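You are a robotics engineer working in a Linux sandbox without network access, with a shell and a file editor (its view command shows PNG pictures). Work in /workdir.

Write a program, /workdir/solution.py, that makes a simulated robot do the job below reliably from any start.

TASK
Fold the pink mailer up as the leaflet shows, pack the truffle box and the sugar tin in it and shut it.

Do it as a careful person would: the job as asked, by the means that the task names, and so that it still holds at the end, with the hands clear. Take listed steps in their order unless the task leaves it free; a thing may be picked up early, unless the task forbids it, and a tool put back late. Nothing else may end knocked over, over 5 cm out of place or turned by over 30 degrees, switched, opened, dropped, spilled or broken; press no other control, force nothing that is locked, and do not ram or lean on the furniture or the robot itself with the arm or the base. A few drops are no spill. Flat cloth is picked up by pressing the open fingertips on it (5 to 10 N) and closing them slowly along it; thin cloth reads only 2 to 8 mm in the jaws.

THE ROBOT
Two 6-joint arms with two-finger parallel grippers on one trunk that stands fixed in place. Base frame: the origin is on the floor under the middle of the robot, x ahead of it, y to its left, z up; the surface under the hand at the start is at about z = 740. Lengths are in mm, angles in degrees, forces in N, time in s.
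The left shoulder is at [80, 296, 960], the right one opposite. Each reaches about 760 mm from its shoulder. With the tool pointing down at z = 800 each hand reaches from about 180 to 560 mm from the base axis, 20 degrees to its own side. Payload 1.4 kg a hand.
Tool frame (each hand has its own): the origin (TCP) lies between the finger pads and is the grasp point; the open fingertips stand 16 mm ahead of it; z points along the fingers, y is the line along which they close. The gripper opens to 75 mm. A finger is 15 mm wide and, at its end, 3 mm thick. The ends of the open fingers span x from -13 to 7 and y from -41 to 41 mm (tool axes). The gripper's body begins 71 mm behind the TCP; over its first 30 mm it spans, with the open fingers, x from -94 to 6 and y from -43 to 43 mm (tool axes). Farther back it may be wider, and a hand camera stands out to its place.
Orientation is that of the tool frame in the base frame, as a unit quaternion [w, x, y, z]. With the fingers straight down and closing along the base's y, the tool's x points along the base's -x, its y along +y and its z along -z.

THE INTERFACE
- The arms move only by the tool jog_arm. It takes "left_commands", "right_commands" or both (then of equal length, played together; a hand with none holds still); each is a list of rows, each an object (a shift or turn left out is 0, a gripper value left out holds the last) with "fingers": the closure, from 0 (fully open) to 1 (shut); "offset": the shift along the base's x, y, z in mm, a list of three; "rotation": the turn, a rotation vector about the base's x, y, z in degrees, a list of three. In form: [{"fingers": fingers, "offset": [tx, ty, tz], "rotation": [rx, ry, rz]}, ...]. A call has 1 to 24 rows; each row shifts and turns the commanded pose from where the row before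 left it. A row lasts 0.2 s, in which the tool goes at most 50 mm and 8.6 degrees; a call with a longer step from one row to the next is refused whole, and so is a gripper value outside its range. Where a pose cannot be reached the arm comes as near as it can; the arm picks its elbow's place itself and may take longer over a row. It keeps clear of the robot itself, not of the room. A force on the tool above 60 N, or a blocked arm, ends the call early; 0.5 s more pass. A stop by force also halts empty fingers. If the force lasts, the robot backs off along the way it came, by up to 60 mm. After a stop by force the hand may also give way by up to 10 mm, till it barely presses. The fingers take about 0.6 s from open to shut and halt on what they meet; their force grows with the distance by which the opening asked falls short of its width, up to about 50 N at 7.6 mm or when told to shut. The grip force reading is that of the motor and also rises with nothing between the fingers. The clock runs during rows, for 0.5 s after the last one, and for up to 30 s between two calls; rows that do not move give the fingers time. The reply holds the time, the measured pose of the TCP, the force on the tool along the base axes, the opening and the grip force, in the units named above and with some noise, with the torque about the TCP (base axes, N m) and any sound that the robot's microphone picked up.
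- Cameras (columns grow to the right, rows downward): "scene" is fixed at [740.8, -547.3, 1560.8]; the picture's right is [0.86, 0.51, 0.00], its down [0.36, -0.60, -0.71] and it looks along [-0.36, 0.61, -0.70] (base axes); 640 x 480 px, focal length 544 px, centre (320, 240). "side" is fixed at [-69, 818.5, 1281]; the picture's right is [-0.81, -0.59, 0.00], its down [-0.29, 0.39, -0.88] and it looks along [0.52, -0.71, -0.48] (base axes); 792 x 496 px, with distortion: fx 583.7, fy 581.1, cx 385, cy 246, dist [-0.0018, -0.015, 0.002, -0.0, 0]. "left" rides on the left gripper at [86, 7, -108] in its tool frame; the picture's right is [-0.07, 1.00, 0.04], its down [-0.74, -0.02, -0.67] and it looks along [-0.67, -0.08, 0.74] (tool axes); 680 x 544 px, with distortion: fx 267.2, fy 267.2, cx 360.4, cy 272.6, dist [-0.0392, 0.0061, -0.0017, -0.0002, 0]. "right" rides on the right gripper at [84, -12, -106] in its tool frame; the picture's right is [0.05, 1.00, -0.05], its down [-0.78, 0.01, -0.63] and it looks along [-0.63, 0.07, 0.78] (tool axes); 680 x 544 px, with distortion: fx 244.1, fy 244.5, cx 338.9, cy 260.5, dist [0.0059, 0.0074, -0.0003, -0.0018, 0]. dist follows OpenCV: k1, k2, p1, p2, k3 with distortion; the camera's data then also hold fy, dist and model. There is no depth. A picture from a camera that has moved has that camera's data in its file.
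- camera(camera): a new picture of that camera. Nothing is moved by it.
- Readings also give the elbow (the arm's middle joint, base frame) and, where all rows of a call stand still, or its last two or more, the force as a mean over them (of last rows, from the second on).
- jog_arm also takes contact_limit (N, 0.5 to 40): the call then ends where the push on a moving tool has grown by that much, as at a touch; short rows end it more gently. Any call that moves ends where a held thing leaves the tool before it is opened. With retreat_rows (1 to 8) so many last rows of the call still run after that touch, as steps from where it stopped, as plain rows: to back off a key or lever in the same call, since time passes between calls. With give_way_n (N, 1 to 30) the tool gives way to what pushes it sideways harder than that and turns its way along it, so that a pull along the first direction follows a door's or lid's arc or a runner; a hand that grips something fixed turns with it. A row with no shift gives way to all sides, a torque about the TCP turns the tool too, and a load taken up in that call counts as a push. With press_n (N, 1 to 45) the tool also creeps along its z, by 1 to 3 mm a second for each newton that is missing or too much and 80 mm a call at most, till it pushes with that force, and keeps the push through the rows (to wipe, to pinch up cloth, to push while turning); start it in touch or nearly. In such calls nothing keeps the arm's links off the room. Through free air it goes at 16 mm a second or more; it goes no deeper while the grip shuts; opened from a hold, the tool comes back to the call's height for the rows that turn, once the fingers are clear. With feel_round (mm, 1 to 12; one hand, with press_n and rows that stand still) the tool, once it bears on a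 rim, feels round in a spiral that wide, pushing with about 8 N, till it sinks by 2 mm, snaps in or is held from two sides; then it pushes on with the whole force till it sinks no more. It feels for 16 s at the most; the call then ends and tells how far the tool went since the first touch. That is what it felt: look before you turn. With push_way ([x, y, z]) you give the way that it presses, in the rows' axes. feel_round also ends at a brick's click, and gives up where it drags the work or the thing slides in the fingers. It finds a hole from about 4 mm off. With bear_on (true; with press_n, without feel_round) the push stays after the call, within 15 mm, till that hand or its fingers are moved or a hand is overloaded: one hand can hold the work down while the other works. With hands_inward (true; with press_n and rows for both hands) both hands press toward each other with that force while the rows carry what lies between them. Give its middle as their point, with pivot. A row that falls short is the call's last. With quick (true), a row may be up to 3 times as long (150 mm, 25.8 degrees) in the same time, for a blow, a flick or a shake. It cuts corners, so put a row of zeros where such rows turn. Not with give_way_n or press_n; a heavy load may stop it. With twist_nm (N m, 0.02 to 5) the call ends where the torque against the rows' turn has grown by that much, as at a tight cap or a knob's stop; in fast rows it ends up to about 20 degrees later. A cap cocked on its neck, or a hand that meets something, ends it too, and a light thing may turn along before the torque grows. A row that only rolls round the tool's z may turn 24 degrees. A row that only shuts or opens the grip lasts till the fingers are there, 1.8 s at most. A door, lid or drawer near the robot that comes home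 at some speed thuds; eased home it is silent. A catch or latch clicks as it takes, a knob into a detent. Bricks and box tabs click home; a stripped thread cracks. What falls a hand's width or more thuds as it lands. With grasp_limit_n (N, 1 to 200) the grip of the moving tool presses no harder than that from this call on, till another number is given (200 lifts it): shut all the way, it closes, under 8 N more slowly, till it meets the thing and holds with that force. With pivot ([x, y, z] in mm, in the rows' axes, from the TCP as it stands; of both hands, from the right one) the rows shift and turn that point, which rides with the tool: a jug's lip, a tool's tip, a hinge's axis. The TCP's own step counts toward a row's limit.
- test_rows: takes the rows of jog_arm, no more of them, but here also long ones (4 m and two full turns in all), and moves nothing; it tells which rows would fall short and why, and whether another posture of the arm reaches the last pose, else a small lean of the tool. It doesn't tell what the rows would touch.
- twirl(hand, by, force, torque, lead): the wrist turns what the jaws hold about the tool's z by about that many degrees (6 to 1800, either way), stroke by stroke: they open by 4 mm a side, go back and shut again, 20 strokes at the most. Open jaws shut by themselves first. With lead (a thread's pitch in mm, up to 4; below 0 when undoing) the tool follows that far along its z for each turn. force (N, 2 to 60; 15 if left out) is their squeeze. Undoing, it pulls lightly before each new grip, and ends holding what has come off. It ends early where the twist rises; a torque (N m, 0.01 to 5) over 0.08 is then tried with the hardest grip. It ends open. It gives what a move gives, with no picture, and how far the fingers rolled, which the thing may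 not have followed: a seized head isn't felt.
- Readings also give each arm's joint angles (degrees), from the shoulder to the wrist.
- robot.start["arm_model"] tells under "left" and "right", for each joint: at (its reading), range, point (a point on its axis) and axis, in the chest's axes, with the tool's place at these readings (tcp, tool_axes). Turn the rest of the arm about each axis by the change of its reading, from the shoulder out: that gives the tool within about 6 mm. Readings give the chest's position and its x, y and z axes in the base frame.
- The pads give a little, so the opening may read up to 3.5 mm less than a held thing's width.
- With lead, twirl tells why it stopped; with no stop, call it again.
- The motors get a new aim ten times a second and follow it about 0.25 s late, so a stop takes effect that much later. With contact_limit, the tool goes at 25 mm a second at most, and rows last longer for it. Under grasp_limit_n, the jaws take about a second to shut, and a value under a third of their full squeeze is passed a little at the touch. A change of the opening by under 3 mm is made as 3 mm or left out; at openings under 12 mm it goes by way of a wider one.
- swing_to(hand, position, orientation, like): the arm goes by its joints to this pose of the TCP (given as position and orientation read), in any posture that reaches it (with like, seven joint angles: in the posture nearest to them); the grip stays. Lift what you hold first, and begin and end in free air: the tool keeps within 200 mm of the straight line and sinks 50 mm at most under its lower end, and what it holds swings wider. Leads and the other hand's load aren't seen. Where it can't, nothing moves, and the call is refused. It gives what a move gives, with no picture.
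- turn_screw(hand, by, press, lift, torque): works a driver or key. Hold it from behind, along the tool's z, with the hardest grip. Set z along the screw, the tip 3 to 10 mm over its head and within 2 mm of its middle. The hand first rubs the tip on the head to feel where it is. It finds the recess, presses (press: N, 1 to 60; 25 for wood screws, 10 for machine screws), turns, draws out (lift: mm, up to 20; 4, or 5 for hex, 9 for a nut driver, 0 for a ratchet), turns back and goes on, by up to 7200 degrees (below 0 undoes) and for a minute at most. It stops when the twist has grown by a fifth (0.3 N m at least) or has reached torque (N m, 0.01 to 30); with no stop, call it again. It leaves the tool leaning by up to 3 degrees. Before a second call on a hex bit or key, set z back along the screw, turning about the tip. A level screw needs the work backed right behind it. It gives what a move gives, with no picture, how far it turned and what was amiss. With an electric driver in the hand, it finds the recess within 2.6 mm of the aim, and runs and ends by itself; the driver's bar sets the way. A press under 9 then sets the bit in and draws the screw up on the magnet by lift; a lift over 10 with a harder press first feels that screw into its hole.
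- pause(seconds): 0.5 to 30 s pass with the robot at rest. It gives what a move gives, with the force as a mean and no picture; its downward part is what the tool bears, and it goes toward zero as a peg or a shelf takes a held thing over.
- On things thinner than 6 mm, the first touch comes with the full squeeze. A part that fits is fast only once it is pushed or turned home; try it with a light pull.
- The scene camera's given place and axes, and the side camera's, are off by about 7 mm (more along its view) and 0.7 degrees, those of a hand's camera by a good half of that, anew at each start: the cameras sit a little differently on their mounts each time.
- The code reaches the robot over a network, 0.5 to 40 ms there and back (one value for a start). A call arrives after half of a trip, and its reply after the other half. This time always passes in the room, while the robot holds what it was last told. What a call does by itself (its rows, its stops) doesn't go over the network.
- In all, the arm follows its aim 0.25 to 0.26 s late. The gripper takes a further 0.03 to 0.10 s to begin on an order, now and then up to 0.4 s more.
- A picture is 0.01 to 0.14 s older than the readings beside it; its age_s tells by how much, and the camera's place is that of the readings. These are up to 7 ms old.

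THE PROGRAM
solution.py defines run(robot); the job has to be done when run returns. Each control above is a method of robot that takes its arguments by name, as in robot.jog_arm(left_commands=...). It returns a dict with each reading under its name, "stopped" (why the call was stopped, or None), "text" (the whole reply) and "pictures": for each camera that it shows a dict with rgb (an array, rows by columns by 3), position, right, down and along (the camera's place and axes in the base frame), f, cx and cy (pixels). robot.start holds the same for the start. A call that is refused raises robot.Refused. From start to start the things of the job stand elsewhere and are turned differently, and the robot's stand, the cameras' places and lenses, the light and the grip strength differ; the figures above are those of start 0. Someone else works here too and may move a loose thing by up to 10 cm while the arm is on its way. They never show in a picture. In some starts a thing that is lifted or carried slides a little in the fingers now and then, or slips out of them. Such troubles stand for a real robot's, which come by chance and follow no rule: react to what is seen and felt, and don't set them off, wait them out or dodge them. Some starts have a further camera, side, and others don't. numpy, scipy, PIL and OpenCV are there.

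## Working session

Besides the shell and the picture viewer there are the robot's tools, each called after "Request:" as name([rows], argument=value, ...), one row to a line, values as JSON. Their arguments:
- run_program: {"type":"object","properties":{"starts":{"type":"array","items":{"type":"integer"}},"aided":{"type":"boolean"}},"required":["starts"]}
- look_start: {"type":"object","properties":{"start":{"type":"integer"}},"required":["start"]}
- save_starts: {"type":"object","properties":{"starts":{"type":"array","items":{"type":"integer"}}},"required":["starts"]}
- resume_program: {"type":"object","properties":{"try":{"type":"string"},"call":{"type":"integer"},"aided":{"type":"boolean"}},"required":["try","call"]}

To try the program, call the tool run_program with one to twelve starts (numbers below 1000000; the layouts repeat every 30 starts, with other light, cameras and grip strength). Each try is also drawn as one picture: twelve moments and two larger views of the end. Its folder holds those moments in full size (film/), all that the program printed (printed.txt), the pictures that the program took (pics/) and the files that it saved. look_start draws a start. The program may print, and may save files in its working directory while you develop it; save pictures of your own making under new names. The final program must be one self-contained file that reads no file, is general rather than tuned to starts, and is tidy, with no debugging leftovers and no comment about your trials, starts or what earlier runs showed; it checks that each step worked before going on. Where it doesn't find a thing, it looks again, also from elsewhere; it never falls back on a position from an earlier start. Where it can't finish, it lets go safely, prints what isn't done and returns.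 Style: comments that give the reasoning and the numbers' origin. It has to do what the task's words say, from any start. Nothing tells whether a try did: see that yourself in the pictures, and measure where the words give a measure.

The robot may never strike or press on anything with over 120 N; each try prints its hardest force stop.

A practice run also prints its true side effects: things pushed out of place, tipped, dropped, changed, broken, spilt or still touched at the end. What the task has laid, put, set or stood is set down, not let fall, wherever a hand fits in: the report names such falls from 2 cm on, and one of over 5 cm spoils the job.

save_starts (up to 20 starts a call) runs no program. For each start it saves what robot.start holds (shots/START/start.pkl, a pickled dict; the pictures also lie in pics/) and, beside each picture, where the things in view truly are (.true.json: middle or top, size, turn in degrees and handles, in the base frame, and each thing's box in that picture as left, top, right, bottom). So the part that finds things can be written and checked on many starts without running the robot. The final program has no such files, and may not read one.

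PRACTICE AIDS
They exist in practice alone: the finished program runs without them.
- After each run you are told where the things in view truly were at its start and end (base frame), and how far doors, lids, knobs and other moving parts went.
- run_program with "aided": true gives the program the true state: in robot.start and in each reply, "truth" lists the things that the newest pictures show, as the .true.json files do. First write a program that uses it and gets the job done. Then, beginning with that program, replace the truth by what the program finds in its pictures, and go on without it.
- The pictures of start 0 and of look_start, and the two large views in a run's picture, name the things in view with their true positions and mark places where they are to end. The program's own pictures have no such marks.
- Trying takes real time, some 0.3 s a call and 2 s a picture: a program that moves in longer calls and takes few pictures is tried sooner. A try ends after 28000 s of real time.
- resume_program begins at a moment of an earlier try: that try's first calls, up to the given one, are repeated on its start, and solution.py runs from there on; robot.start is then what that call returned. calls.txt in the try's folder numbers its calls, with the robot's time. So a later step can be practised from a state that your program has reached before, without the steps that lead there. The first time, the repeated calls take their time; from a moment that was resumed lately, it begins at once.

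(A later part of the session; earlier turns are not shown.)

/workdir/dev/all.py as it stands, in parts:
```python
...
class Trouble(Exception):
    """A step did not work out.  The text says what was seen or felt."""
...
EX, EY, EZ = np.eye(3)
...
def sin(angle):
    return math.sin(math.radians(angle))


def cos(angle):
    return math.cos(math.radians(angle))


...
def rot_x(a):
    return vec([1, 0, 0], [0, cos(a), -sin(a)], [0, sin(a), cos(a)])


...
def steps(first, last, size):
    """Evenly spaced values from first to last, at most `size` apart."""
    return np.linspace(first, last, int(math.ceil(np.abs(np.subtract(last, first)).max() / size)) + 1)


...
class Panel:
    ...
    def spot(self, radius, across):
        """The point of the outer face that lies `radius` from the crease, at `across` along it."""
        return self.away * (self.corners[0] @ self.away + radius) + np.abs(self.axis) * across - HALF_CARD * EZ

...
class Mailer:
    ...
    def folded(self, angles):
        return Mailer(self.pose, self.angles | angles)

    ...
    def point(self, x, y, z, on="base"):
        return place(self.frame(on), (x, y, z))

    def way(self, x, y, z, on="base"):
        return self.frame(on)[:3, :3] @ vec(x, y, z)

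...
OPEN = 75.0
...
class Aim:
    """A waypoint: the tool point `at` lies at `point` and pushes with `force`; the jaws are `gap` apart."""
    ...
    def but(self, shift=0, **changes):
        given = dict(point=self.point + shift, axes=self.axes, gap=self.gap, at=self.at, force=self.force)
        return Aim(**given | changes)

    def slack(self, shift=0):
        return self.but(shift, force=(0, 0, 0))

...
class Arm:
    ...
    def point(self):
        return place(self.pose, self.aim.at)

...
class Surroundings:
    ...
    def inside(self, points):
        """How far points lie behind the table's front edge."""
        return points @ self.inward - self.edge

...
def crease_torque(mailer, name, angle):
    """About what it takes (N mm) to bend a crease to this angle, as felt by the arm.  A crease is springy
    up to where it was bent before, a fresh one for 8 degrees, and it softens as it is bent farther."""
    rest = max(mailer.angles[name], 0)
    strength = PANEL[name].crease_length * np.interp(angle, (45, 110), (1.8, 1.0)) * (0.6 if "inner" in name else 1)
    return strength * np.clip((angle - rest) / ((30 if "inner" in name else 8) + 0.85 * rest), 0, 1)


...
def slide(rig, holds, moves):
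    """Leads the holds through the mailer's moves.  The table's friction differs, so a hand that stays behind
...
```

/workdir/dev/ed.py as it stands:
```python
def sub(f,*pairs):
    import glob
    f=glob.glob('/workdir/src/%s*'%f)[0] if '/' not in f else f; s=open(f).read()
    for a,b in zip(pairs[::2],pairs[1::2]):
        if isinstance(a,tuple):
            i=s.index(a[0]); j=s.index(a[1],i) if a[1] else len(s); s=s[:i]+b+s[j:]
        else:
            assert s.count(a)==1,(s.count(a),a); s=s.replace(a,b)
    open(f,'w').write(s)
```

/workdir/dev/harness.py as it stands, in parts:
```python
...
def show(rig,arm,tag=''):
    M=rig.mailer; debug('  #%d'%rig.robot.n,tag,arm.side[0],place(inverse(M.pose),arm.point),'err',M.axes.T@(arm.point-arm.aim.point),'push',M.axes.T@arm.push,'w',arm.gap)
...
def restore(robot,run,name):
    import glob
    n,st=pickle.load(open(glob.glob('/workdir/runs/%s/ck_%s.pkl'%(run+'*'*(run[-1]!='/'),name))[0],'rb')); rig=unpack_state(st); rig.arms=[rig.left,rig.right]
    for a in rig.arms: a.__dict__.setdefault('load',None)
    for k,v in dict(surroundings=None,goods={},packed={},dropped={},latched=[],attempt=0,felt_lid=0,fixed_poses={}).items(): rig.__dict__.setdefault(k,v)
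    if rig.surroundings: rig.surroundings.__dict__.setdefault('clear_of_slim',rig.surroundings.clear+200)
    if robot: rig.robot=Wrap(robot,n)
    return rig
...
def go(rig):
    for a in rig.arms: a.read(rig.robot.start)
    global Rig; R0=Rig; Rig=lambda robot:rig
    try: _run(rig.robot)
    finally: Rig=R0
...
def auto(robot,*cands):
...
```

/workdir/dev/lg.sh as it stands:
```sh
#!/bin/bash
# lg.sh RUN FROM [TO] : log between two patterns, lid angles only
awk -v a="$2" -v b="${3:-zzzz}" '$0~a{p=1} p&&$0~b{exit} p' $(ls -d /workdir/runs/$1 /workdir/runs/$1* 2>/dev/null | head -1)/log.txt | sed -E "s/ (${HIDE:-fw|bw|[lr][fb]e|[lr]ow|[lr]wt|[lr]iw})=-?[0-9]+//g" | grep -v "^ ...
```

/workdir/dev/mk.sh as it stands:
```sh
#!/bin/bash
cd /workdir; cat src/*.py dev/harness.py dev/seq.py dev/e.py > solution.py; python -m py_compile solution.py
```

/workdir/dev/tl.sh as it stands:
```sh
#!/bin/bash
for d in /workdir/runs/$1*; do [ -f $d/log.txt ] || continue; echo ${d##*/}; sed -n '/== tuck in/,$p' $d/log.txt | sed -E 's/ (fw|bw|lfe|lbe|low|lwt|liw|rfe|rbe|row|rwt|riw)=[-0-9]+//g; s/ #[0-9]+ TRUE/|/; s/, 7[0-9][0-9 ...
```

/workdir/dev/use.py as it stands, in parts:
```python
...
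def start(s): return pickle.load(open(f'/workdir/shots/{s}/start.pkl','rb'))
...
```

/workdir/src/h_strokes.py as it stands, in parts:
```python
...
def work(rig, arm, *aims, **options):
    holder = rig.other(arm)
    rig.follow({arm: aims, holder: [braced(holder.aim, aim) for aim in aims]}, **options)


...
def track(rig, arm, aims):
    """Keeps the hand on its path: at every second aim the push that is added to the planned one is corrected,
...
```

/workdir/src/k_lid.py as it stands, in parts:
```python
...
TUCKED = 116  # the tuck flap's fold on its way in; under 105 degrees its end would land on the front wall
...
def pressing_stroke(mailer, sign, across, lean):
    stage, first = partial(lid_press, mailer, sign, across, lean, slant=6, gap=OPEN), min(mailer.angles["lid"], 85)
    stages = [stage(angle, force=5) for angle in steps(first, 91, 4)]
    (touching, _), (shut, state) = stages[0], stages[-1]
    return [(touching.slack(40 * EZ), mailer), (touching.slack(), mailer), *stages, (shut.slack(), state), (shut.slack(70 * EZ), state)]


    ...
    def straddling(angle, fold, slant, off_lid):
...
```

```bash
cd /workdir/dev; cat > p.py <<'E'
from ed import sub
sub('k_',('    def straddling(','def lid_plan'),'''    def straddling(angle, fold, slant, off_lid):
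        state, share = mailer.folded({"lid": angle, tuck.name: fold}), (fold - loose) / (TUCKED - loose)
        # A lid that is half shut already is kept up by the fingertip's drag, as that slides toward the corner.
        radius, on_flap = 45 + (1 - share) * first / 8, 3.4 * share
        gap = min((radius * sin(fold) + 2 + off_lid) / cos(angle - slant), OPEN)
        lever = lid.length + radius * cos(fold) - gap * sin(angle - slant)
        on_lid = (crease_torque(mailer, "lid", angle) - on_flap * (radius + lid.length * cos(fold))) / lever * (angle > first)
        force = state.way(0, 0, on_flap, on=tuck.name) + state.way(0, 0, on_lid, on="lid")
        return Aim(state.point(*tuck.spot(radius, across * sign), on=tuck.name), mailer.axes @ rot_x(slant) @ hand,
                   gap, (6, -hand[1, 1] * gap / 2, 16), force), state

    def folding(fold):
        angle = np.interp(fold, (85, TUCKED), (first, upright))
        return straddling(angle, fold, max(angle - 35, 0), 10)

    def swinging(angle):
        # From 36 degrees on the hand turns with the lid, so that its fingertips need not slide.
        return straddling(angle, TUCKED, max(angle - 45, -angle / 4), 0)

    press, upright = partial(lid_press, mailer, sign, across, lean), min(first, 48)
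    return ([(folding(loose)[0].slack(25 * EZ), mailer), *map(folding, np.interp(range(7), (0, 4), (loose, TUCKED))),
             *map(swinging, steps(upright, 67, 5)[1:])],
            [press(68, 14, 60, 5), press(70, 6, 60, 5), *pressing_stroke(mailer.folded({"lid": 72}), sign, across, lean)[2:]])


''',
'''    track(rig, arm, aims)
''','''    track(rig, arm, aims)
    # Any push to the side would slide the tray once it is free.
    work(rig, arm, aims[-1].but(force=aims[-1].force * EZ))
''',
'gap=32, force=25))','gap=32))',
'until the push goes straight down."""','until the flap is inside."""')
sub('h_','rows=(-22, -30), gap=44, force=18):','rows=(-22, -30), gap=44):','(7, 0, 16), -force * EZ)','(7, 0, 16), -18 * EZ)')
E
python p.py; cat > e.py <<'E'
def main(robot):
    global UNTIL; UNTIL='til'; go(auto(robot,'133:ftf') if robot.start['t']<1090 else restore(robot,'133_start53/','til'))
E
./mk.sh
```

```text
(no output)
```

Request:
resume_program(try="133_start53", call=599, aided=true)

```text
start 53: the program ran to its end; ended at 1253 s after 77 calls; force stops 0; side effects: none; picture: runs/136_start53/film.png
truly, at the start (base frame, mm): pink mailer middle [366.0, 98.0, 741.0], turned -75.0 degrees; truffle box middle [449.0, 401.0, 750.0], turned -12.0 degrees; pink mailer inside top [370.0, 99.0, 743.0], turned -75.0 degrees; sugar tin middle [456.0, -296.0, 750.0], turned -23.0 degrees; battery middle [319.0, -474.0, 754.0], turned -102.0 degrees; white globe middle [441.0, -438.0, 764.0], turned -3.0 degrees; battery middle [281.0, -466.0, 754.0], turned -102.0 degrees; battery rest middle [300.0, -470.0, 747.0], turned -102.0 degrees; white globe middle [444.0, -381.0, 764.0], turned -3.0 degrees; white globe middle [499.0, -442.0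, 764.0], turned -3.0 degrees; pink mailer left outer wall middle [332.0, 220.0, 741.0], turned to -0.0 degrees (shut 90.0, open 0.0); pink mailer left wall top middle [323.0, 256.0, 741.0], turned to -0.0 degrees (shut 90.0, open 0.0); globe holder middle [472.0, -411.0, 745.0], turned -93.0 degrees; pink mailer left back ear middle [423.0, 234.0, 741.0], turned to 0.0 degrees (shut 90.0, open 0.0); white globe middle [502.0, -384.0, 764.0], turned -3.0 degrees; pink mailer left front ear middle [247.0, 186.0, 741.0], turned to -0.0 degrees (shut 90.0, open 0.0)
truly, at the end (base frame, mm): pink mailer middle [430.0, 10.0, 741.0], turned -88.0 degrees; sugar tin middle [414.0, -13.0, 753.0], turned 3.0 degrees; pink mailer left wall top middle [427.0, 100.0, 808.0], turned to 93.9 degrees (shut 90.0, open 0.0); pink mailer right wall top middle [433.0, -80.0, 808.0], turned to 93.7 degrees (shut 90.0, open 0.0); pink mailer left front ear middle [394.0, 99.0, 774.0], turned to 89.5 degrees (shut 90.0, open 0.0); pink mailer left lid wing middle [428.0, 87.0, 782.0], turned to 101.8 degrees (shut 90.0, open 0.0); pink mailer left outer wall middle [427.0, 103.0, 775.0], turned to 89.6 degrees (shut 90.0, open 0.0); pink mailer left inner wall middle [427.0, 96.0, 775.0], turned to 85.4 degrees (shut 90.0, open 0.0); pink mailer lid middle [430.0, 10.0, 806.0], turned to 91.4 degrees (shut 90.0, open 0.0); pink mailer right lid wing middle [434.0, -69.0, 781.0], turned to 98.0 degrees (shut 90.0, open 0.0); pink mailer right front ear middle [400.0, -81.0, 774.0], turned to 89.5 degrees (shut 90.0, open 0.0); pink mailer front wall middle [370.0, 8.0, 774.0], turned to 89.3 degrees (shut 90.0, open 0.0); pink mailer tuck flap middle [373.0, 8.0, 774.0], turned to 88.2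 degrees (shut 90.0, open 0.0); pink mailer right inner wall middle [433.0, -76.0, 775.0], turned to 85.7 degrees (shut 90.0, open 0.0); pink mailer right outer wall middle [433.0, -84.0, 775.0], turned to 89.6 degrees (shut 90.0, open 0.0); pink mailer back wall middle [488.0, 12.0, 775.0], turned to 90.8 degrees (shut 90.0, open 0.0)
truly, parts that move: pink mailer left outer wall turns from 90 (shut) to 0 (open) degrees: -0 at the start, -0 to 89.8 on the way, 89.6 at the end; pink mailer left wall top turns from 90 (shut) to 0 (open) degrees: -0 at the start, -0 to 94.9 on the way, 93.9 at the end; pink mailer left back ear turns from 90 (shut) to 0 (open) degrees: 0 at the start, 0 to 89.5 on the way, 89.5 at the end; pink mailer left front ear turns from 90 (shut) to 0 (open) degrees: -0 at the start, -0 to 89.6 on the way, 89.5 at the end; pink mailer tuck flap turns from 90 (shut) to 0 (open) degrees: 64.8 at the start, 39.6 to 114.8 on the way, 88.2 at the end; pink mailer left inner wall turns from 90 (shut) to 0 (open) degrees: 85.7 at the start, 85.3 to 85.7 on the way, 85.4 at the end; pink mailer left lid wing turns from 90 (shut) to 0 (open) degrees: 102 at the start, 101.7 to 113.2 on the way, 101.8 at the end; pink mailer front wall turns from 90 (shut) to 0 (open) degrees: 90.1 at the start, 88.1 to 91.2 on the way, 89.3 at the end
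Could not tuck in the lid: the lid does not go down.
```

Request:
resume_program(try="133_start62", call=537, aided=true)

```text
start 62: the program ran to its end; ended at 1113 s after 50 calls; force stops 0; side effects: none; picture: runs/137_start62/film.png
truly, at the start (base frame, mm): pink mailer middle [419.0, 180.0, 744.0], turned -77.0 degrees; truffle box middle [478.0, 496.0, 753.0], turned -2.0 degrees; pink mailer inside top [423.0, 181.0, 745.0], turned -77.0 degrees; sugar tin middle [639.0, -12.0, 752.0], turned 31.0 degrees; battery middle [407.0, -342.0, 757.0], turned -131.0 degrees; battery middle [437.0, -368.0, 757.0], turned -131.0 degrees; copper post middle [315.0, 537.0, 773.0], turned 53.0 degrees; battery rest middle [422.0, -355.0, 750.0], turned -131.0 degrees; copper post middle [307.0, 606.0, 773.0], turned 22.0 degrees; white globe middle [515.0, -338.0, 767.0], turned -54.0 degrees; copper post middle [304.0, 693.0, 773.0], turned 24.0 degrees; white globe middle [549.0, -386.0, 767.0], turned -54.0 degrees; white globe middle [562.0, -304.0, 767.0], turned -54.0 degrees; globe holder middle [556.0, -345.0, 748.0], turned -144.0 degrees; pink mailer left inner wall middle [376.0, 375.0, 744.0], turned to -0.0 degrees (shut 90.0, open 0.0); copper post middle [290.0, 792.0, 773.0], turned -53.0 degrees
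truly, at the end (base frame, mm): pink mailer middle [399.0, 0.0, 744.0], turned -94.0 degrees; pink mailer left wall top middle [406.0, 90.0, 811.0], turned to 93.7 degrees (shut 90.0, open 0.0); pink mailer right wall top middle [393.0, -90.0, 811.0], turned to 93.5 degrees (shut 90.0, open 0.0); pink mailer left front ear middle [373.0, 93.0, 777.0], turned to 89.5 degrees (shut 90.0, open 0.0); pink mailer left lid wing middle [405.0, 78.0, 786.0], turned to 100.4 degrees (shut 90.0, open 0.0); pink mailer lid middle [400.0, 0.0, 811.0], turned to 89.9 degrees (shut 90.0, open 0.0); pink mailer left outer wall middle [406.0, 94.0, 778.0], turned to 89.6 degrees (shut 90.0, open 0.0); pink mailer left inner wall middle [405.0, 86.0, 778.0], turned to 85.7 degrees (shut 90.0, open 0.0); pink mailer right lid wing middle [394.0, -77.0, 786.0], turned to 101.5 degrees (shut 90.0, open 0.0); pink mailer tuck flap middle [343.0, 4.0, 780.0], turned to 89.7 degrees (shut 90.0, open 0.0); pink mailer front wall middle [340.0, 5.0, 777.0], turned to 89.1 degrees (shut 90.0, open 0.0); pink mailer right front ear middle [360.0, -87.0, 777.0], turned to 89.5 degrees (shut 90.0, open 0.0); pink mailer right inner wall middle [393.0, -86.0, 778.0], turned to 85.9 degrees (shut 90.0, open 0.0); pink mailer right outer wall middle [392.0, -93.0, 778.0], turned to 89.6 degrees (shut 90.0, open 0.0); pink mailer back wall middle [458.0, -4.0, 778.0], turned to 90.3 degrees (shut 90.0, open 0.0); battery middle [407.0, -342.0, 757.0], turned -131.0 degrees
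truly, parts that move: pink mailer left inner wall turns from 90 (shut) to 0 (open) degrees: -0 at the start, -0 to 86.3 on the way, 85.7 at the end; pink mailer left wall top turns from 90 (shut) to 0 (open) degrees: 93.4 at the start, 93.1 to 94.8 on the way, 93.7 at the end; pink mailer left front ear turns from 90 (shut) to 0 (open) degrees: 89.5 at the start, 89.5 to 90 on the way, 89.5 at the end; pink mailer tuck flap turns from 90 (shut) to 0 (open) degrees: 65.3 at the start, 65.2 to 114.8 on the way, 89.7 at the end; pink mailer left outer wall turns from 90 (shut) to 0 (open) degrees: 89.6 at the start, 89.6 to 90.4 on the way, 89.6 at the end; pink mailer front wall turns from 90 (shut) to 0 (open) degrees: 90.5 at the start, 87.6 to 90.5 on the way, 89.1 at the end; pink mailer left lid wing turns from 90 (shut) to 0 (open) degrees: 100.7 at the start, 100.4 to 113.5 on the way, 100.4 at the end; pink mailer right lid wing turns from 90 (shut) to 0 (open) degrees: 101.8 at the start, 101.5 to 101.8 on the way, 101.5 at the end
```

```bash
cd /workdir; for r in $(ls runs | tail -2); do dev/tl.sh $r | cut -c1-130; done
```

```text
136_start53
== tuck in the lid 0
 room 3 set_up
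 ('above', '3 l llw f(-1,14); 3 l l f(-1,14)') [-88. -33.] [8.7 0. -5. ]
#603 look rl [423.5 3.1] -92.6
 #604 near l [-88.2 -34.3 76.9] err [-0.2 -1.3 -0.3] push [0. 0.1 0.1] w 31.7
 #605 hold l [-87.7 -33.4 68.2] err [0.1 -1.6 -1.8] push [-0.6 -0.1 -2.2] w 31.7
 #606 hold l [-87.2 -32.6 70.9] err [0.6 -0.8 0.9] push [-0.1 -0.3 -18.3] w 31.7
 #607 r [10.5 -89.4 111.1] err [0.5 -3.3 -0.6] push [-0.5 0.6 -0.7] w 66.8 | [424, 2] -92 l=55 tf=58 llw=102 rlw=98
 #609 r [10.8 -62.6 100. ] err [0.8 5.3 7.8] push [-2.2 1.8 -4.7] w 70.4 | [425, 3] -92 l=49 tf=84 llw=102 rlw=98
 #611 r [9.8 -29.7 101.3] err [-0.2 10.3 0.3] push [-1.3 2.1 -2.3] w 63.9 | [426, 4] -91 l=38 tf=115 llw=102 rlw=98
 #613 r [9.6 -30.2 101.4] err [-0.4 9.8 0.4] push [-1.3 1.1 -1.8] w 63.9 | [426, 4] -91 l=37 tf=115 llw=102 rlw=98
 #615 r [7.9 -29.8 99.5] err [-2.1 14.4 15.3] push [-3.5 0.5 -5.9] w 63.1 | [426, 4] -91 l=39 tf=115 llw=102 rlw=98
 #617 r [7.2 -30.9 83.5] err [-2.8 14.7 16.5] push [-4.2 1. -8.7] w 63.1 | [426, 5] -91 l=50 tf=115 llw=102 rlw=98
 #622 r [5.4 -31.3 83.2] err [-4.6 14.3 16.3] push [-2.1 -0.9 -4.9] w 63.0 | [430, 6] -92 l=47 tf=115 llw=102 rlw=98
 #624 r [-7.4 38.2 108. ] err [-17.4 37.2 40.3] push [-1.6 -1.8 -10.7] w 75.1 | [439, 20] -93 5 l=52 tf=103 llw=102 rlw=98
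TROUBLE the lid does not go down go run do_job act tuck_in press_home | [439, 20] -93 5 l=52 tf=103 llw=102 rlw=98
 travel r -2 ends 26 32 at 0/24 26 r own [-5 14 94 75 2 -8]
#638 look lr [451.8 10.2] -90.1 l=44(+0) tf=68(+1)
felt 0.04 93.0
== tuck in the lid 1
 room 3 set_up
 ('above', '3 l l f(-1,14); 3 l llw f(-1,14)') [-88. -33.] [8.7 0. -5. ]
#642 look rl [450.6 10.2] -89.9
 #643 near l [-89.1 -34.2 76.8] err [-1.1 -1.2 -0.4] push [0.6 0.3 -0.2] w 32.3
 #644 hold l [-89.2 -33.5 68.2] err [-2.3 -1.7 -1.8] push [0.4 -0.2 -2.9] w 32.3
 #645 hold l [-87.3 -32. 70.8] err [-0.4 -0.1 0.8] push [0.2 -0.3 -18.3] w 32.3
 #646 r [8.4 -70.2 130.7] err [-1.6 -1.9 -1.4] push [-0. 0.2 0.8] w 72.0 | [451, 10] -90 l=45 tf=66 llw=102 rlw=98
 #648 r [9.6 -54.8 114.3] err [-0.4 0.3 -1.8] push [0.2 1.4 -0.2] w 72.1 | [452, 12] -89 l=47 tf=88 llw=102 rlw=98
 #650 r [9.9 -29.8 112.6] err [-0.1 7.7 4.9] push [-0.3 2.7 -1.3] w 64.3 | [452, 12] -89 l=44 tf=115 llw=102 rlw=98
 #652 r [9.9 -31.1 110.8] err [-0.1 6.4 3.1] push [-0.4 2.1 -1.7] w 64.3 | [453, 12] -89 l=45 tf=114 llw=102 rlw=98
 #654 r [10.5 -41.2 93.5] err [0.5 1.5 1.7] push [-0.2 0.9 -1.8] w 60.4 | [453, 12] -89 l=58 tf=108 llw=102 rlw=98
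 #656 r [11. -46.2 72.5] err [1. -0.9 -2.9] push [-0.1 0.8 -1.9] w 60.1 | [453, 12] -89 l=69 tf=107 llw=107 rlw=98
 #658 r [11. -47. 65.9] err [1. -1.4 -1.1] push [-0.6 1.2 -2.6] w 60.0 | [453, 12] -89 l=72 tf=106 llw=113 rlw=98
 #663 r [10.1 -48.1 65.5] err [0.1 -2.5 -1.4] push [-0.7 0.4 -2.7] w 60.0 | [454, 12] -89 l=72 tf=105 llw=102 rlw=98
 #665 r [12.8 -5.2 68.4] err [2.8 -6.2 0.7] push [-1.8 1.9 -8.2] w 74.8 | [423, 8] -88 l=92 tf=88 llw=102 rlw=98
 #668 r [13.6 -7.3 66.6] err [3.6 -8.3 -1.1] push [-0.7 -0.3 -22.8] w 74.8 | [423, 8] -88 l=92 tf=88 llw=102 rlw=98
#675 look lr [429.5 9.7] -88.4 l=92(+1) tf=95(+7)
felt 0.91 92.0 | [430, 10] -88 l=91 tf=88 llw=102 rlw=98
137_start62
== tuck in the lid 0
 room 3 set_up
 ('above', '3 l llw f(-1,14); 3 l l f(-1,14)') [-88. -33.] [8.7 0. -5. ]
#542 look rl [415.2 -1.7] -89.6
 #543 near l [-89.3 -30.8 76.7] err [-1.3 2.2 -0.5] push [0.1 -0.5 0.1] w 29.6
 #544 hold l [-87. -32.8 69.2] err [-0.4 2.4 -0.8] push [0.2 -0. -2.8] w 29.6
 #545 hold l [-83.5 -33.2 70.9] err [3.1 1.9 0.9] push [-1. 0. -17.4] w 29.4
 #546 r [9.5 34. 204.8] err [-0.5 1.4 -0.4] push [-0. -0.2 0.5] w 52.1 | [416, 1] -90 l=-6 tf=66 llw=101 rlw=102
 #548 r [8.4 24.3 186.4] err [-1.6 -1.2 -0.3] push [0.6 -0.4 -0.4] w 56.0 | [416, 1] -90 l=-5 tf=90 llw=101 rlw=102
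 #550 r [9.4 29.7 169.5] err [-0.6 2.5 2.6] push [0.7 0.4 -2.4] w 56.0 | [416, 2] -90 l=-4 tf=115 llw=101 rlw=102
 #552 r [9.2 29.5 169.5] err [-0.8 2.4 2.6] push [0.5 0.3 -2.9] w 56.0 | [416, 2] -90 l=-4 tf=115 llw=101 rlw=102
 #554 r [8.2 6. 161.4] err [-1.8 -4.9 1.3] push [0.4 -0.2 -3.4] w 42.9 | [416, 2] -90 l=5 tf=115 llw=101 rlw=102
 #556 r [8.9 -11.7 151. ] err [-1.1 -7.7 0.3] push [0.5 -0.7 -3.9] w 42.4 | [416, 2] -90 l=18 tf=114 llw=101 rlw=102
 #558 r [9.8 -19.7 142.8] err [-0.2 -2.5 3.8] push [0.1 -0.3 -5.6] w 46.0 | [416, 2] -90 l=23 tf=115 llw=101 rlw=102
 #560 r [9.7 -29. 129.6] err [-0.3 -0.9 4.4] push [-0.1 -0.5 -6.6] w 56.8 | [416, 2] -90 l=29 tf=115 llw=100 rlw=102
 #562 r [9.1 -37.9 115.1] err [-0.9 -1.4 5.3] push [-0.6 0. -8.4] w 61.0 | [416, 2] -90 l=38 tf=115 llw=100 rlw=102
 #564 r [9.1 -43.5 95.5] err [-0.9 -1.1 2.4] push [-0.8 0.8 -8. ] w 60.6 | [416, 2] -90 l=54 tf=115 llw=100 rlw=102
 #566 r [10.2 -46. 70.8] err [0.2 -0.7 -4.9] push [0.9 0.3 -3.7] w 60.0 | [416, 2] -90 l=70 tf=114 llw=114 rlw=102
stopped in row 1 (right hand): the held thing left the tool; the commanded pose is now the measured one [1.6, 0.5, 0.4] [-0.6, 0.1
 #569 r [7.2 -38.9 66.3] err [-2.8 6.7 -0.7] push [1.1 1.2 -4.7] w 59.9 | [430, 1] -91 l=72 tf=107 llw=109 rlw=102
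 #574 r [6.9 -39.7 65.9] err [-3.1 5.9 -1.1] push [0.7 -0.8 -2.9] w 60.0 | [430, 1] -91 l=71 tf=107 llw=100 rlw=102
 #576 r [8.2 1.6 69.2] err [-1.8 0.6 1.5] push [-1.9 2.4 -9.3] w 74.7 | [401, 0] -93 l=92 tf=88 llw=100 rlw=102
 #579 r [11.2 1.4 66.4] err [1.2 0.4 -1.3] push [-1.1 0.6 -20.8] w 74.7 | [401, 0] -93 l=92 tf=88 llw=100 rlw=102
#586 look lr [397.4 -0.1] -94.2 l=92(+2) tf=84(-6)
felt 0.91 90.5 | [399, 0] -94 l=90 tf=90 llw=100 rlw=102
```

```bash
cd /workdir/dev; grep -n "track(" ../src/*.py; cat > p.py <<'E'
from ed import sub
sub('k_',('        state, share = mailer.folded({"lid": angle, tuck.name: fold})','        force = state.way(0, 0, on_flap'),
'''        state = mailer.folded({"lid": angle, tuck.name: fold})
        gap = min((45 * sin(fold) + 2 + off_lid) / cos(angle - slant), OPEN)
        on_flap, lever = np.interp(fold, (loose, TUCKED), (0, 3.4)), lid.length + 45 * cos(fold) - gap * sin(angle - slant)
        on_lid = (crease_torque(mailer, "lid", angle) - on_flap * (45 + lid.length * cos(fold))) / lever * (angle > first)
''','tuck.spot(radius, across','tuck.spot(45, across',
'''    def folding(fold):
''','''    def folding(fold):
        # If the lid is half shut already, the fingertip lifts it a little, so that the flap clears the front wall.
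''','min(first, 48)','min(first, 50)',
'''    track(rig, arm, aims)
''','''    # The last 25 degrees are taken in one go: at a halt the flap could get loose just above the wall.
    track(rig, arm, [*np.array_split(aims[:-5], len(aims) // 2 - 2), aims[-5:], aims[-1:]])
    if arm.point[2] > aims[-1].point[2] + 12:
        raise Trouble("the tuck flap does not go in")
''')
sub('h_',('def track(','        show(rig, arm); truth'),'''def track(rig, arm, parts):
    """Keeps the hand on its path: after each part the push that is added to the planned one is corrected, up to 4 N."""
    extra = np.zeros(3)
    for aims in parts:
        work(rig, arm, *(aim.but(force=aim.force + extra) for aim in aims), speed=10)
''')
E
python p.py; ./mk.sh; cat > tl2.sh <<'E'
for r in $(ls /workdir/runs | tail -$1); do /workdir/dev/tl.sh $r | grep -v "near l\|room\|('" | sed -E 's/ r \[[^]]*\]//; s/ llw.*//' | cut -c1-130; done
E
chmod +x tl2.sh
```

```text
../src/h_strokes.py:158:def track(rig, arm, aims):
../src/k_lid.py:160:    track(rig, arm, aims)
```

Request:
resume_program(try="133_start53", call=599, aided=true)

```text
start 53: the program ran to its end; ended at 1176 s after 37 calls; force stops 0; side effects: none; picture: runs/138_start53/film.png
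truly, at the start (base frame, mm): pink mailer middle [366.0, 98.0, 741.0], turned -75.0 degrees; truffle box middle [449.0, 401.0, 750.0], turned -12.0 degrees; pink mailer inside top [370.0, 99.0, 743.0], turned -75.0 degrees; sugar tin middle [456.0, -296.0, 750.0], turned -23.0 degrees; battery middle [319.0, -474.0, 754.0], turned -102.0 degrees; white globe middle [441.0, -438.0, 764.0], turned -3.0 degrees; battery middle [281.0, -466.0, 754.0], turned -102.0 degrees; battery rest middle [300.0, -470.0, 747.0], turned -102.0 degrees; white globe middle [444.0, -381.0, 764.0], turned -3.0 degrees; white globe middle [499.0, -442.0, 764.0], turned -3.0 degrees; pink mailer left outer wall middle [332.0, 220.0, 741.0], turned to -0.0 degrees (shut 90.0, open 0.0); pink mailer left wall top middle [323.0, 256.0, 741.0], turned to -0.0 degrees (shut 90.0, open 0.0); globe holder middle [472.0, -411.0, 745.0], turned -93.0 degrees; pink mailer left back ear middle [423.0, 234.0, 741.0], turned to 0.0 degrees (shut 90.0, open 0.0); white globe middle [502.0, -384.0, 764.0], turned -3.0 degrees; pink mailer left front ear middle [247.0, 186.0, 741.0], turned to -0.0 degrees (shut 90.0, open 0.0)
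truly, at the end (base frame, mm): sugar tin middle [403.0, -15.0, 753.0], turned 3.0 degrees; pink mailer left wall top middle [418.0, 96.0, 808.0], turned to 93.9 degrees (shut 90.0, open 0.0); pink mailer left front ear middle [385.0, 94.0, 774.0], turned to 89.5 degrees (shut 90.0, open 0.0); pink mailer right wall top middle [424.0, -85.0, 808.0], turned to 93.7 degrees (shut 90.0, open 0.0); pink mailer left lid wing middle [420.0, 82.0, 781.0], turned to 101.8 degrees (shut 90.0, open 0.0); pink mailer left outer wall middle [418.0, 99.0, 775.0], turned to 89.6 degrees (shut 90.0, open 0.0); pink mailer left inner wall middle [418.0, 92.0, 775.0], turned to 85.5 degrees (shut 90.0, open 0.0); pink mailer lid middle [422.0, 5.0, 806.0], turned to 91.5 degrees (shut 90.0, open 0.0); pink mailer front wall middle [362.0, 3.0, 774.0], turned to 89.4 degrees (shut 90.0, open 0.0); pink mailer tuck flap middle [365.0, 4.0, 774.0], turned to 88.1 degrees (shut 90.0, open 0.0); pink mailer right lid wing middle [425.0, -73.0, 781.0], turned to 98.1 degrees (shut 90.0, open 0.0); pink mailer right inner wall middle [424.0, -81.0, 775.0], turned to 85.6 degrees (shut 90.0, open 0.0); pink mailer right outer wall middle [424.0, -88.0, 775.0], turned to 89.6 degrees (shut 90.0, open 0.0); pink mailer back wall middle [479.0, 7.0, 775.0], turned to 90.8 degrees (shut 90.0, open 0.0); white globe middle [444.0, -381.0, 764.0], turned -3.0 degrees; white globe middle [502.0, -384.0, 764.0], turned -3.0 degrees
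truly, parts that move: pink mailer left outer wall turns from 90 (shut) to 0 (open) degrees: -0 at the start, -0 to 89.7 on the way, 89.6 at the end; pink mailer left wall top turns from 90 (shut) to 0 (open) degrees: -0 at the start, -0 to 94.9 on the way, 93.9 at the end; pink mailer left back ear turns from 90 (shut) to 0 (open) degrees: 0 at the start, 0 to 0 on the way, 0 at the end; pink mailer left front ear turns from 90 (shut) to 0 (open) degrees: -0 at the start, -0 to 89.6 on the way, 89.5 at the end; pink mailer tuck flap turns from 90 (shut) to 0 (open) degrees: 57.5 at the start, 57.5 to 114.8 on the way, 88.1 at the end; pink mailer left lid wing turns from 90 (shut) to 0 (open) degrees: 101.8 at the start, 101.8 to 113.8 on the way, 101.8 at the end; pink mailer right lid wing turns from 90 (shut) to 0 (open) degrees: 98.1 at the start, 98.1 to 98.1 on the way, 98.1 at the end; pink mailer right wall top turns from 90 (shut) to 0 (open) degrees: 93.8 at the start, 93.7 to 93.8 on the way, 93.7 at the end
```

Request:
resume_program(try="133_start53", call=550, aided=true)

```text
start 53: the program ran to its end; ended at 1102 s after 47 calls; force stops 0; side effects: none; picture: runs/139_start53/film.png
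truly, at the start (base frame, mm): pink mailer middle [366.0, 98.0, 741.0], turned -75.0 degrees; truffle box middle [449.0, 401.0, 750.0], turned -12.0 degrees; pink mailer inside top [370.0, 99.0, 743.0], turned -75.0 degrees; sugar tin middle [456.0, -296.0, 750.0], turned -23.0 degrees; battery middle [319.0, -474.0, 754.0], turned -102.0 degrees; white globe middle [441.0, -438.0, 764.0], turned -3.0 degrees; battery middle [281.0, -466.0, 754.0], turned -102.0 degrees; battery rest middle [300.0, -470.0, 747.0], turned -102.0 degrees; white globe middle [444.0, -381.0, 764.0], turned -3.0 degrees; white globe middle [499.0, -442.0, 764.0], turned -3.0 degrees; pink mailer left outer wall middle [332.0, 220.0, 741.0], turned to -0.0 degrees (shut 90.0, open 0.0); pink mailer left wall top middle [323.0, 256.0, 741.0], turned to -0.0 degrees (shut 90.0, open 0.0); globe holder middle [472.0, -411.0, 745.0], turned -93.0 degrees; pink mailer left back ear middle [423.0, 234.0, 741.0], turned to 0.0 degrees (shut 90.0, open 0.0); white globe middle [502.0, -384.0, 764.0], turned -3.0 degrees; pink mailer left front ear middle [247.0, 186.0, 741.0], turned to -0.0 degrees (shut 90.0, open 0.0)
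truly, at the end (base frame, mm): truffle box middle [443.0, 6.0, 753.0], turned -89.0 degrees; sugar tin middle [393.0, -15.0, 753.0], turned 1.0 degrees; pink mailer left wall top middle [408.0, 93.0, 808.0], turned to 93.8 degrees (shut 90.0, open 0.0); pink mailer left front ear middle [375.0, 93.0, 774.0], turned to 89.5 degrees (shut 90.0, open 0.0); pink mailer right wall top middle [410.0, -87.0, 808.0], turned to 93.7 degrees (shut 90.0, open 0.0); pink mailer left lid wing middle [410.0, 80.0, 781.0], turned to 101.9 degrees (shut 90.0, open 0.0); pink mailer left outer wall middle [408.0, 97.0, 775.0], turned to 89.6 degrees (shut 90.0, open 0.0); pink mailer left inner wall middle [408.0, 89.0, 775.0], turned to 85.6 degrees (shut 90.0, open 0.0); pink mailer lid middle [410.0, 3.0, 806.0], turned to 91.5 degrees (shut 90.0, open 0.0); pink mailer front wall middle [350.0, 3.0, 774.0], turned to 89.3 degrees (shut 90.0, open 0.0); pink mailer tuck flap middle [353.0, 3.0, 774.0], turned to 88.1 degrees (shut 90.0, open 0.0); pink mailer right lid wing middle [411.0, -75.0, 781.0], turned to 98.2 degrees (shut 90.0, open 0.0); pink mailer right front ear middle [377.0, -87.0, 774.0], turned to 89.5 degrees (shut 90.0, open 0.0); pink mailer right inner wall middle [410.0, -83.0, 775.0], turned to 85.6 degrees (shut 90.0, open 0.0); pink mailer right outer wall middle [410.0, -91.0, 775.0], turned to 89.6 degrees (shut 90.0, open 0.0); pink mailer right back ear middle [442.0, -87.0, 773.0], turned to 89.5 degrees (shut 90.0, open 0.0)
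truly, parts that move: pink mailer left outer wall turns from 90 (shut) to 0 (open) degrees: -0 at the start, -0 to 89.9 on the way, 89.6 at the end; pink mailer left wall top turns from 90 (shut) to 0 (open) degrees: -0 at the start, -0 to 94.9 on the way, 93.8 at the end; pink mailer left back ear turns from 90 (shut) to 0 (open) degrees: 0 at the start, 0 to 0 on the way, 0 at the end; pink mailer left front ear turns from 90 (shut) to 0 (open) degrees: -0 at the start, -0 to 89.6 on the way, 89.5 at the end; pink mailer tuck flap turns from 90 (shut) to 0 (open) degrees: 64.8 at the start, 64.8 to 115 on the way, 88.1 at the end; pink mailer left inner wall turns from 90 (shut) to 0 (open) degrees: 85.7 at the start, 85.6 to 85.7 on the way, 85.6 at the end; pink mailer left lid wing turns from 90 (shut) to 0 (open) degrees: 102 at the start, 101.9 to 114.1 on the way, 101.9 at the end; pink mailer front wall turns from 90 (shut) to 0 (open) degrees: 90.1 at the start, 89.3 to 90.1 on the way, 89.3 at the end
```

Request:
resume_program(try="133_start62", call=537, aided=true)

```text
start 62: the program ran to its end; ended at 1111 s after 48 calls; force stops 0; side effects: none; picture: runs/140_start62/film.png
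truly, at the start (base frame, mm): pink mailer middle [419.0, 180.0, 744.0], turned -77.0 degrees; truffle box middle [478.0, 496.0, 753.0], turned -2.0 degrees; pink mailer inside top [423.0, 181.0, 745.0], turned -77.0 degrees; sugar tin middle [639.0, -12.0, 752.0], turned 31.0 degrees; battery middle [407.0, -342.0, 757.0], turned -131.0 degrees; battery middle [437.0, -368.0, 757.0], turned -131.0 degrees; copper post middle [315.0, 537.0, 773.0], turned 53.0 degrees; battery rest middle [422.0, -355.0, 750.0], turned -131.0 degrees; copper post middle [307.0, 606.0, 773.0], turned 22.0 degrees; white globe middle [515.0, -338.0, 767.0], turned -54.0 degrees; copper post middle [304.0, 693.0, 773.0], turned 24.0 degrees; white globe middle [549.0, -386.0, 767.0], turned -54.0 degrees; white globe middle [562.0, -304.0, 767.0], turned -54.0 degrees; globe holder middle [556.0, -345.0, 748.0], turned -144.0 degrees; pink mailer left inner wall middle [376.0, 375.0, 744.0], turned to -0.0 degrees (shut 90.0, open 0.0); copper post middle [290.0, 792.0, 773.0], turned -53.0 degrees
truly, at the end (base frame, mm): pink mailer middle [414.0, 3.0, 744.0], turned -90.0 degrees; pink mailer left wall top middle [415.0, 94.0, 811.0], turned to 93.2 degrees (shut 90.0, open 0.0); pink mailer right wall top middle [413.0, -87.0, 811.0], turned to 93.5 degrees (shut 90.0, open 0.0); pink mailer left front ear middle [382.0, 94.0, 776.0], turned to 89.5 degrees (shut 90.0, open 0.0); pink mailer left lid wing middle [416.0, 81.0, 784.0], turned to 100.5 degrees (shut 90.0, open 0.0); pink mailer lid middle [415.0, 3.0, 809.0], turned to 91.5 degrees (shut 90.0, open 0.0); pink mailer left outer wall middle [415.0, 97.0, 778.0], turned to 89.6 degrees (shut 90.0, open 0.0);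 pink mailer left inner wall middle [415.0, 90.0, 778.0], turned to 86.2 degrees (shut 90.0, open 0.0); pink mailer right lid wing middle [415.0, -74.0, 784.0], turned to 101.6 degrees (shut 90.0, open 0.0); pink mailer right front ear middle [380.0, -87.0, 776.0], turned to 89.5 degrees (shut 90.0, open 0.0); pink mailer front wall middle [355.0, 4.0, 777.0], turned to 89.4 degrees (shut 90.0, open 0.0); pink mailer tuck flap middle [358.0, 4.0, 776.0], turned to 88.1 degrees (shut 90.0, open 0.0); pink mailer right inner wall middle [413.0, -83.0, 778.0], turned to 85.8 degrees (shut 90.0, open 0.0); pink mailer right outer wall middle [413.0, -90.0, 778.0], turned to 89.6 degrees (shut 90.0, open 0.0); pink mailer back wall middle [472.0, 3.0, 778.0], turned to 90.8 degrees (shut 90.0, open 0.0); battery middle [407.0, -342.0, 757.0], turned -131.0 degrees
truly, parts that move: pink mailer left inner wall turns from 90 (shut) to 0 (open) degrees: -0 at the start, -0 to 86.2 on the way, 86.2 at the end; pink mailer left wall top turns from 90 (shut) to 0 (open) degrees: 93.4 at the start, 93.2 to 94.5 on the way, 93.2 at the end; pink mailer left front ear turns from 90 (shut) to 0 (open) degrees: 89.5 at the start, 89.5 to 90 on the way, 89.5 at the end; pink mailer tuck flap turns from 90 (shut) to 0 (open) degrees: 65.3 at the start, 65.2 to 114.8 on the way, 88.1 at the end; pink mailer left outer wall turns from 90 (shut) to 0 (open) degrees: 89.6 at the start, 89.6 to 90.4 on the way, 89.6 at the end; pink mailer front wall turns from 90 (shut) to 0 (open) degrees: 90.5 at the start, 89.2 to 90.5 on the way, 89.4 at the end; pink mailer left lid wing turns from 90 (shut) to 0 (open) degrees: 100.7 at the start, 100.5 to 111.8 on the way, 100.5 at the end; pink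 mailer right lid wing turns from 90 (shut) to 0 (open) degrees: 101.8 at the start, 101.6 to 101.8 on the way, 101.6 at the end
```

```bash
/workdir/dev/tl2.sh 3
```

```text
138_start53
== tuck in the lid 0
#603 look rl [423.3 3. ] -92.5
 #605 hold l [-88.9 -32.1 69.1] err [-1.2 -0.3 -0.9] push [0.3 0.1 -2.6] w 31.7
 #606 hold l [-86.4 -33.7 71. ] err [1.3 -2. 1. ] push [-0.6 -0.3 -17.7] w 31.7
 #607 err [1.3 -2.7 -0.4] push [-0.9 0.8 -1.3] w 59.8 | [424, 2] -92 l=55 tf=58
 #609 err [1.8 0. -2.3] push [-1. 2. -1.9] w 69.9 | [424, 3] -92 l=55 tf=88
 #611 err [1.8 4.7 0.9] push [-1. 2.8 -0.7] w 64.1 | [425, 3] -91 l=48 tf=115
 #613 err [1.4 4.5 1.1] push [-1.4 2.6 -1.3] w 64.1 | [425, 3] -91 l=48 tf=115
 #615 err [0.3 5.2 4.8] push [-2.1 2.2 -3. ] w 60.3 | [426, 3] -91 l=64 tf=115
 #617 err [-0.8 3.8 4.9] push [-2.8 2.1 -4.3] w 60.4 | [426, 3] -91 l=64 tf=115
 #622 err [-0. 2.4 3.8] push [-1.4 0.1 -2.8] w 60.4 | [429, 3] -91 l=65 tf=112
stopped in row 4 (right hand): the held thing left the tool; the commanded pose is now the measured one [0.2, -0.5, -1.0] [-0.5, -
 #625 err [0.4 -3.6 1.3] push [-1.2 1.2 -7.5] w 74.7 | [419, 4] -88 l=91 tf=88
 #628 err [1.5 -4.1 2.8] push [-0.8 -0.2 -19.9] w 74.7 | [419, 4] -88 l=92 tf=88
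#635 look lr [421. 5.4] -88.5 l=93(+1) tf=90(+2)
felt 0.91 92.5
139_start53
== tuck in the lid 0
#555 look rl [413.1 -1.9] -90.8
 #557 hold l [-86.9 -33. 69.1] err [-0.7 -1.5 -0.9] push [-0.1 -0.1 -2.8] w 30.5
 #558 hold l [-85.6 -34.5 69.8] err [0.6 -2.9 -0.2] push [-0.8 -0.5 -17.6] w 30.5
 #559 err [-0.6 0. 0.9] push [-0. 0. -0.1] w 53.0 | [412, 2] -91 l=-8 tf=68
 #561 err [-2.3 -2.9 -1.3] push [1. -0.3 -0.5] w 56.1 | [412, 2] -91 l=-7 tf=95
 #563 err [-0.8 5.3 3.9] push [0.7 0.5 -3.2] w 53.1 | [412, 2] -91 l=-10 tf=115
 #565 err [-1.1 4.2 3.2] push [0.6 0.1 -3.7] w 53.1 | [412, 2] -91 l=-9 tf=115
 #567 err [-1.6 -7.7 -0.4] push [0.8 -0. -3.9] w 42.4 | [412, 2] -91 l=8 tf=115
 #569 err [-1.3 -8. -0. ] push [0.9 -0.7 -4.3] w 42.5 | [412, 2] -91 l=17 tf=115
 #571 err [0.2 -3.4 3.7] push [0.7 -0.3 -5.5] w 47.2 | [412, 2] -91 l=23 tf=115
 #573 err [0.6 -0.3 6.3] push [0.1 -0.7 -7.1] w 57.3 | [412, 2] -91 l=26 tf=115
 #575 err [0.3 -2.4 -2.4] push [0.7 -0.4 -6.3] w 59.2 | [415, 3] -89 l=47 tf=115
 #577 err [1.7 1.4 -2.3] push [1.3 1. -4.8] w 59.4 | [415, 3] -89 l=70 tf=115
 #579 err [1.8 1.3 -2.5] push [1.5 0.5 -3.4] w 59.3 | [415, 3] -89 l=70 tf=115
 #584 err [1.1 0.6 -2.3] push [0.6 -1.6 -1.9] w 59.3 | [416, 2] -89 l=70 tf=115
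 #586 err [0.9 -2.1 0.3] push [-0.4 0.1 -5.6] w 75.0 | [408, 3] -90 l=91 tf=88
 #589 err [1.4 -2.8 1.5] push [-0.3 -1.1 -18.1] w 75.0 | [408, 3] -90 l=91 tf=88
#596 look lr [408.9 3.3] -90.0 l=93(+1) tf=90(+2)
felt 0.91 92.5 | [409, 3] -90 l=92 tf=88
140_start62
== tuck in the lid 0
#542 look rl [415.3 -1.9] -89.5
 #544 hold l [-87.9 -32.3 69. ] err [-1.1 1.9 -1. ] push [0.3 -0.2 -2.9] w 29.6
 #545 hold l [-84.1 -32.5 70.8] err [2.6 1.7 0.8] push [-0.8 -0. -17.8] w 29.4
 #546 err [0.4 2. -0.2] push [-0.1 -0.3 0.2] w 53.0 | [415, 2] -90 l=-6 tf=66
 #548 err [-1.2 -2.1 0.3] push [0.1 -0.3 -0.8] w 56.0 | [415, 2] -90 l=-4 tf=89
 #550 err [-0.1 1.5 3. ] push [-0.2 1. -3.2] w 53.0 | [415, 2] -90 l=-5 tf=115
 #552 err [-0.2 1.4 3.1] push [-0.5 0.9 -3.9] w 53.0 | [415, 2] -90 l=-5 tf=115
 #554 err [-2.5 -8.8 -0.9] push [0.2 0.5 -3.7] w 42.6 | [415, 2] -90 l=11 tf=115
 #556 err [-1.7 -7.3 0.1] push [0.1 0.1 -4.4] w 42.8 | [415, 2] -90 l=18 tf=115
 #558 err [-1.5 -0.7 6.2] push [-0.1 0.2 -5.8] w 45.2 | [415, 2] -90 l=21 tf=115
 #560 err [-0.6 -3.3 -1.3] push [0.7 0.2 -6. ] w 57.2 | [416, 2] -89 l=37 tf=115
 #562 err [-0. -0.1 1.7] push [-0.1 0.8 -7. ] w 61.0 | [417, 2] -89 l=43 tf=115
 #564 err [0.1 2.8 -1.2] push [1. 1.6 -4. ] w 60.8 | [417, 2] -89 l=71 tf=115
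 #566 err [0.2 2.7 -1.6] push [1.4 0.9 -2.5] w 61.0 | [417, 2] -89 l=71 tf=115
 #571 err [-1.1 -0. -1.5] push [0.3 -1.1 -1.9] w 60.2 | [419, 2] -89 l=69 tf=114
stopped in row 4 (right hand): the held thing left the tool; the commanded pose is now the measured one [0.1, 0.3, 0.4] [0.7, -0.5
 #574 err [-2.4 -0.1 0.7] push [-1.2 2. -8.2] w 74.9 | [413, 3] -91 l=92 tf=88
 #577 err [-1.6 -0.2 1.7] push [-0.6 0.2 -19.9] w 75.0 | [413, 3] -91 l=92 tf=88
#584 look lr [412.1 2.9] -90.6 l=93(+1) tf=90(+2)
felt 0.91 92.5 | [414, 3] -90 l=92 tf=88
```

```bash
cd /workdir; dev/lg.sh 133_start72 "pack the sugar" "fold the right lid" | cut -c1-170 | head -30; echo; dev/lg.sh 133_start62 "pack the sugar" "fold the right lid" | cut -c1-170 | head -30; echo; dev/lg.sh 124_start68 "pack the sugar" "fold the right lid" | cut -c1-170 | head -12; cd dev; cat > e.py <<'E'
def main(robot):
    global UNTIL; UNTIL='ptb'; go(auto(robot,'133:cls'))
E
./mk.sh
```

```text
== pack the sugar tin 0
sugar tin [414. -320. 742.9] [412.7 -319.2 743.5] [54. 54. 19.5]
 #449 r [317.5 2. 11.9] err [-0.5 -0.4 0.9] push [0. 0.5 -1.2] w 74.8
width 52.8
load [0.1 0.1 10.7] [0.1 0. 10.7] 0.028
stopped in row 1 (right hand): the held thing left the tool; the commanded pose is now the measured one [0.3, 0.6, 1.0] [-5.4, -0.9, 1.4]
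 #454 TRUE [424, -2, 736] -92
#467 look lr [421.8 -1.6] -92.3
== pack the sugar tin 1
sugar tin [410.7 -320.5 743.8] [410.6 -317.9 743.5] [54.1 54.1 19.6]
 #478 r [316.2 1. 11. ] err [-0.4 -0.6 0. ] push [0. 0. -0.1] w 75.0
width 52.8
load [-0.8 -0.2 10.1] [-1.9 -0.7 10.8] 0.01265110127699404
 room -0 set_up
#487 look rl [423. -2.] -92.5
 #488 near l [-88.1 -20.8 77.2] err [-0.1 1.2 -0. ] push [-0.1 -0.4 -0.1] w 43.8
 #489 hold l [-88.4 -23.1 69.1] err [-0.5 0.1 -0.9] push [-0.3 -0.5 -2.8] w 43.8
 #490 hold l [-88.2 -23.7 72.2] err [-0.3 -0.4 2.2] push [-0.2 -1.1 -18.8] w 43.8
load [-1.9 -0.7 10.8] [-1.9 0. 10.8] 0.028
 #492 r [17.3 -29.8 9.6] err [1.3 -0.2 -1.6] push [0. -0.7 -0.4] w 52.8
 #493 TRUE [424, -2, 736] -92
 #495 TRUE [424, -2, 736] -92
 #497 r [16.4 -12.3 13. ] err [0.4 5.7 1.7] push [-0. 0.1 0.4] w 52.6
#501 look rl [422.7 -0.8] -92.5
 #502 TRUE [424, -2, 736] -92

== pack the sugar tin 0
sugar tin [338. -419.5 752.2] [335.5 -419.6 751.5] [50. 50. 18.1]
 #429 r [421.2 -77.4 9.2] err [2. -2.9 -1.8] push [-0.3 0.2 0.6] w 74.5
width 49.2
load [-2.9 1.9 9.6] [-4.1 -0.1 10.3] 0.02438002977154367
 room -inf set_up
TROUBLE the hands find no room run do_job act pack set_up choose
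 #433 TRUE [413, 0, 744] -90
#447 look lr [411. -0.5] -90.0
== pack the sugar tin 1
sugar tin [335.7 -419.5 751.1] [334.4 -418.6 751.5] [50.2 50.2 18.2]
 #450 r [420.3 -76.5 10. ] err [2.1 0.2 -1. ] push [-0.2 0.3 -0.2] w 75.0
width 48.8
load [1.3 2.9 9.2] [1.3 -0. 9.2] 0.028
#458 look rl [411.9 -0.4] -90.0
 #459 near l [-90.1 -21.9 76. ] err [-2.1 0.1 -1.2] push [-1.3 -1.5 1.9] w 44.1
 #460 hold l [-86. -23.6 68.9] err [-0.1 -1.5 -1.1] push [-2. -1.3 -0.6] w 44.1
 #461 hold l [-83. -26.3 69.3] err [2.9 -4.2 -0.7] push [-2.5 -0.5 -15.7] w 43.9
load [1.3 -0. 9.2] [1.3 -0. 9.2] 0.028
 #463 r [14.2 -33.2 11.2] err [-1.8 -1.6 0.7] push [0.3 0.5 -2.1] w 48.8
 #464 TRUE [413, 0, 744] -90
 #466 TRUE [413, 0, 744] -90
 #468 r [12.1 -10.1 13.6] err [-3.9 7.9 3.1] push [0.4 0.9 -0.7] w 48.8
#472 look rl [412.2 0.9] -89.9
 #473 TRUE [413, 0, 744] -90

== pack the sugar tin 0
sugar tin [314.3 -280.8 759. ] [313.8 -280.6 759. ] [49.6 49.6 17.9]
 #426 r [281.3 -108.7 10.7] err [0.4 -1.9 -0.3] push [0.1 -0. 0.2] w 72.4
width 48.0
load [-0.8 -0.8 10.5] [-1.4 -0.3 11.2] 0.014633762321290891
 room -inf set_up
TROUBLE the hands find no room run do_job act pack set_up choose
 #430 TRUE [427, -1, 751] -91 rlw=1
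#446 look lr [424.6 -1.2] -91.4
== pack the sugar tin 1
sugar tin [312. -278.5 758.6] [311.3 -279.5 759. ] [49.5 49.5 17.9]
 #449 r [282. -109.5 9.4] err [1. -2.9 -1.6] push [0.1 -0.3 1.9] w 75.0
```

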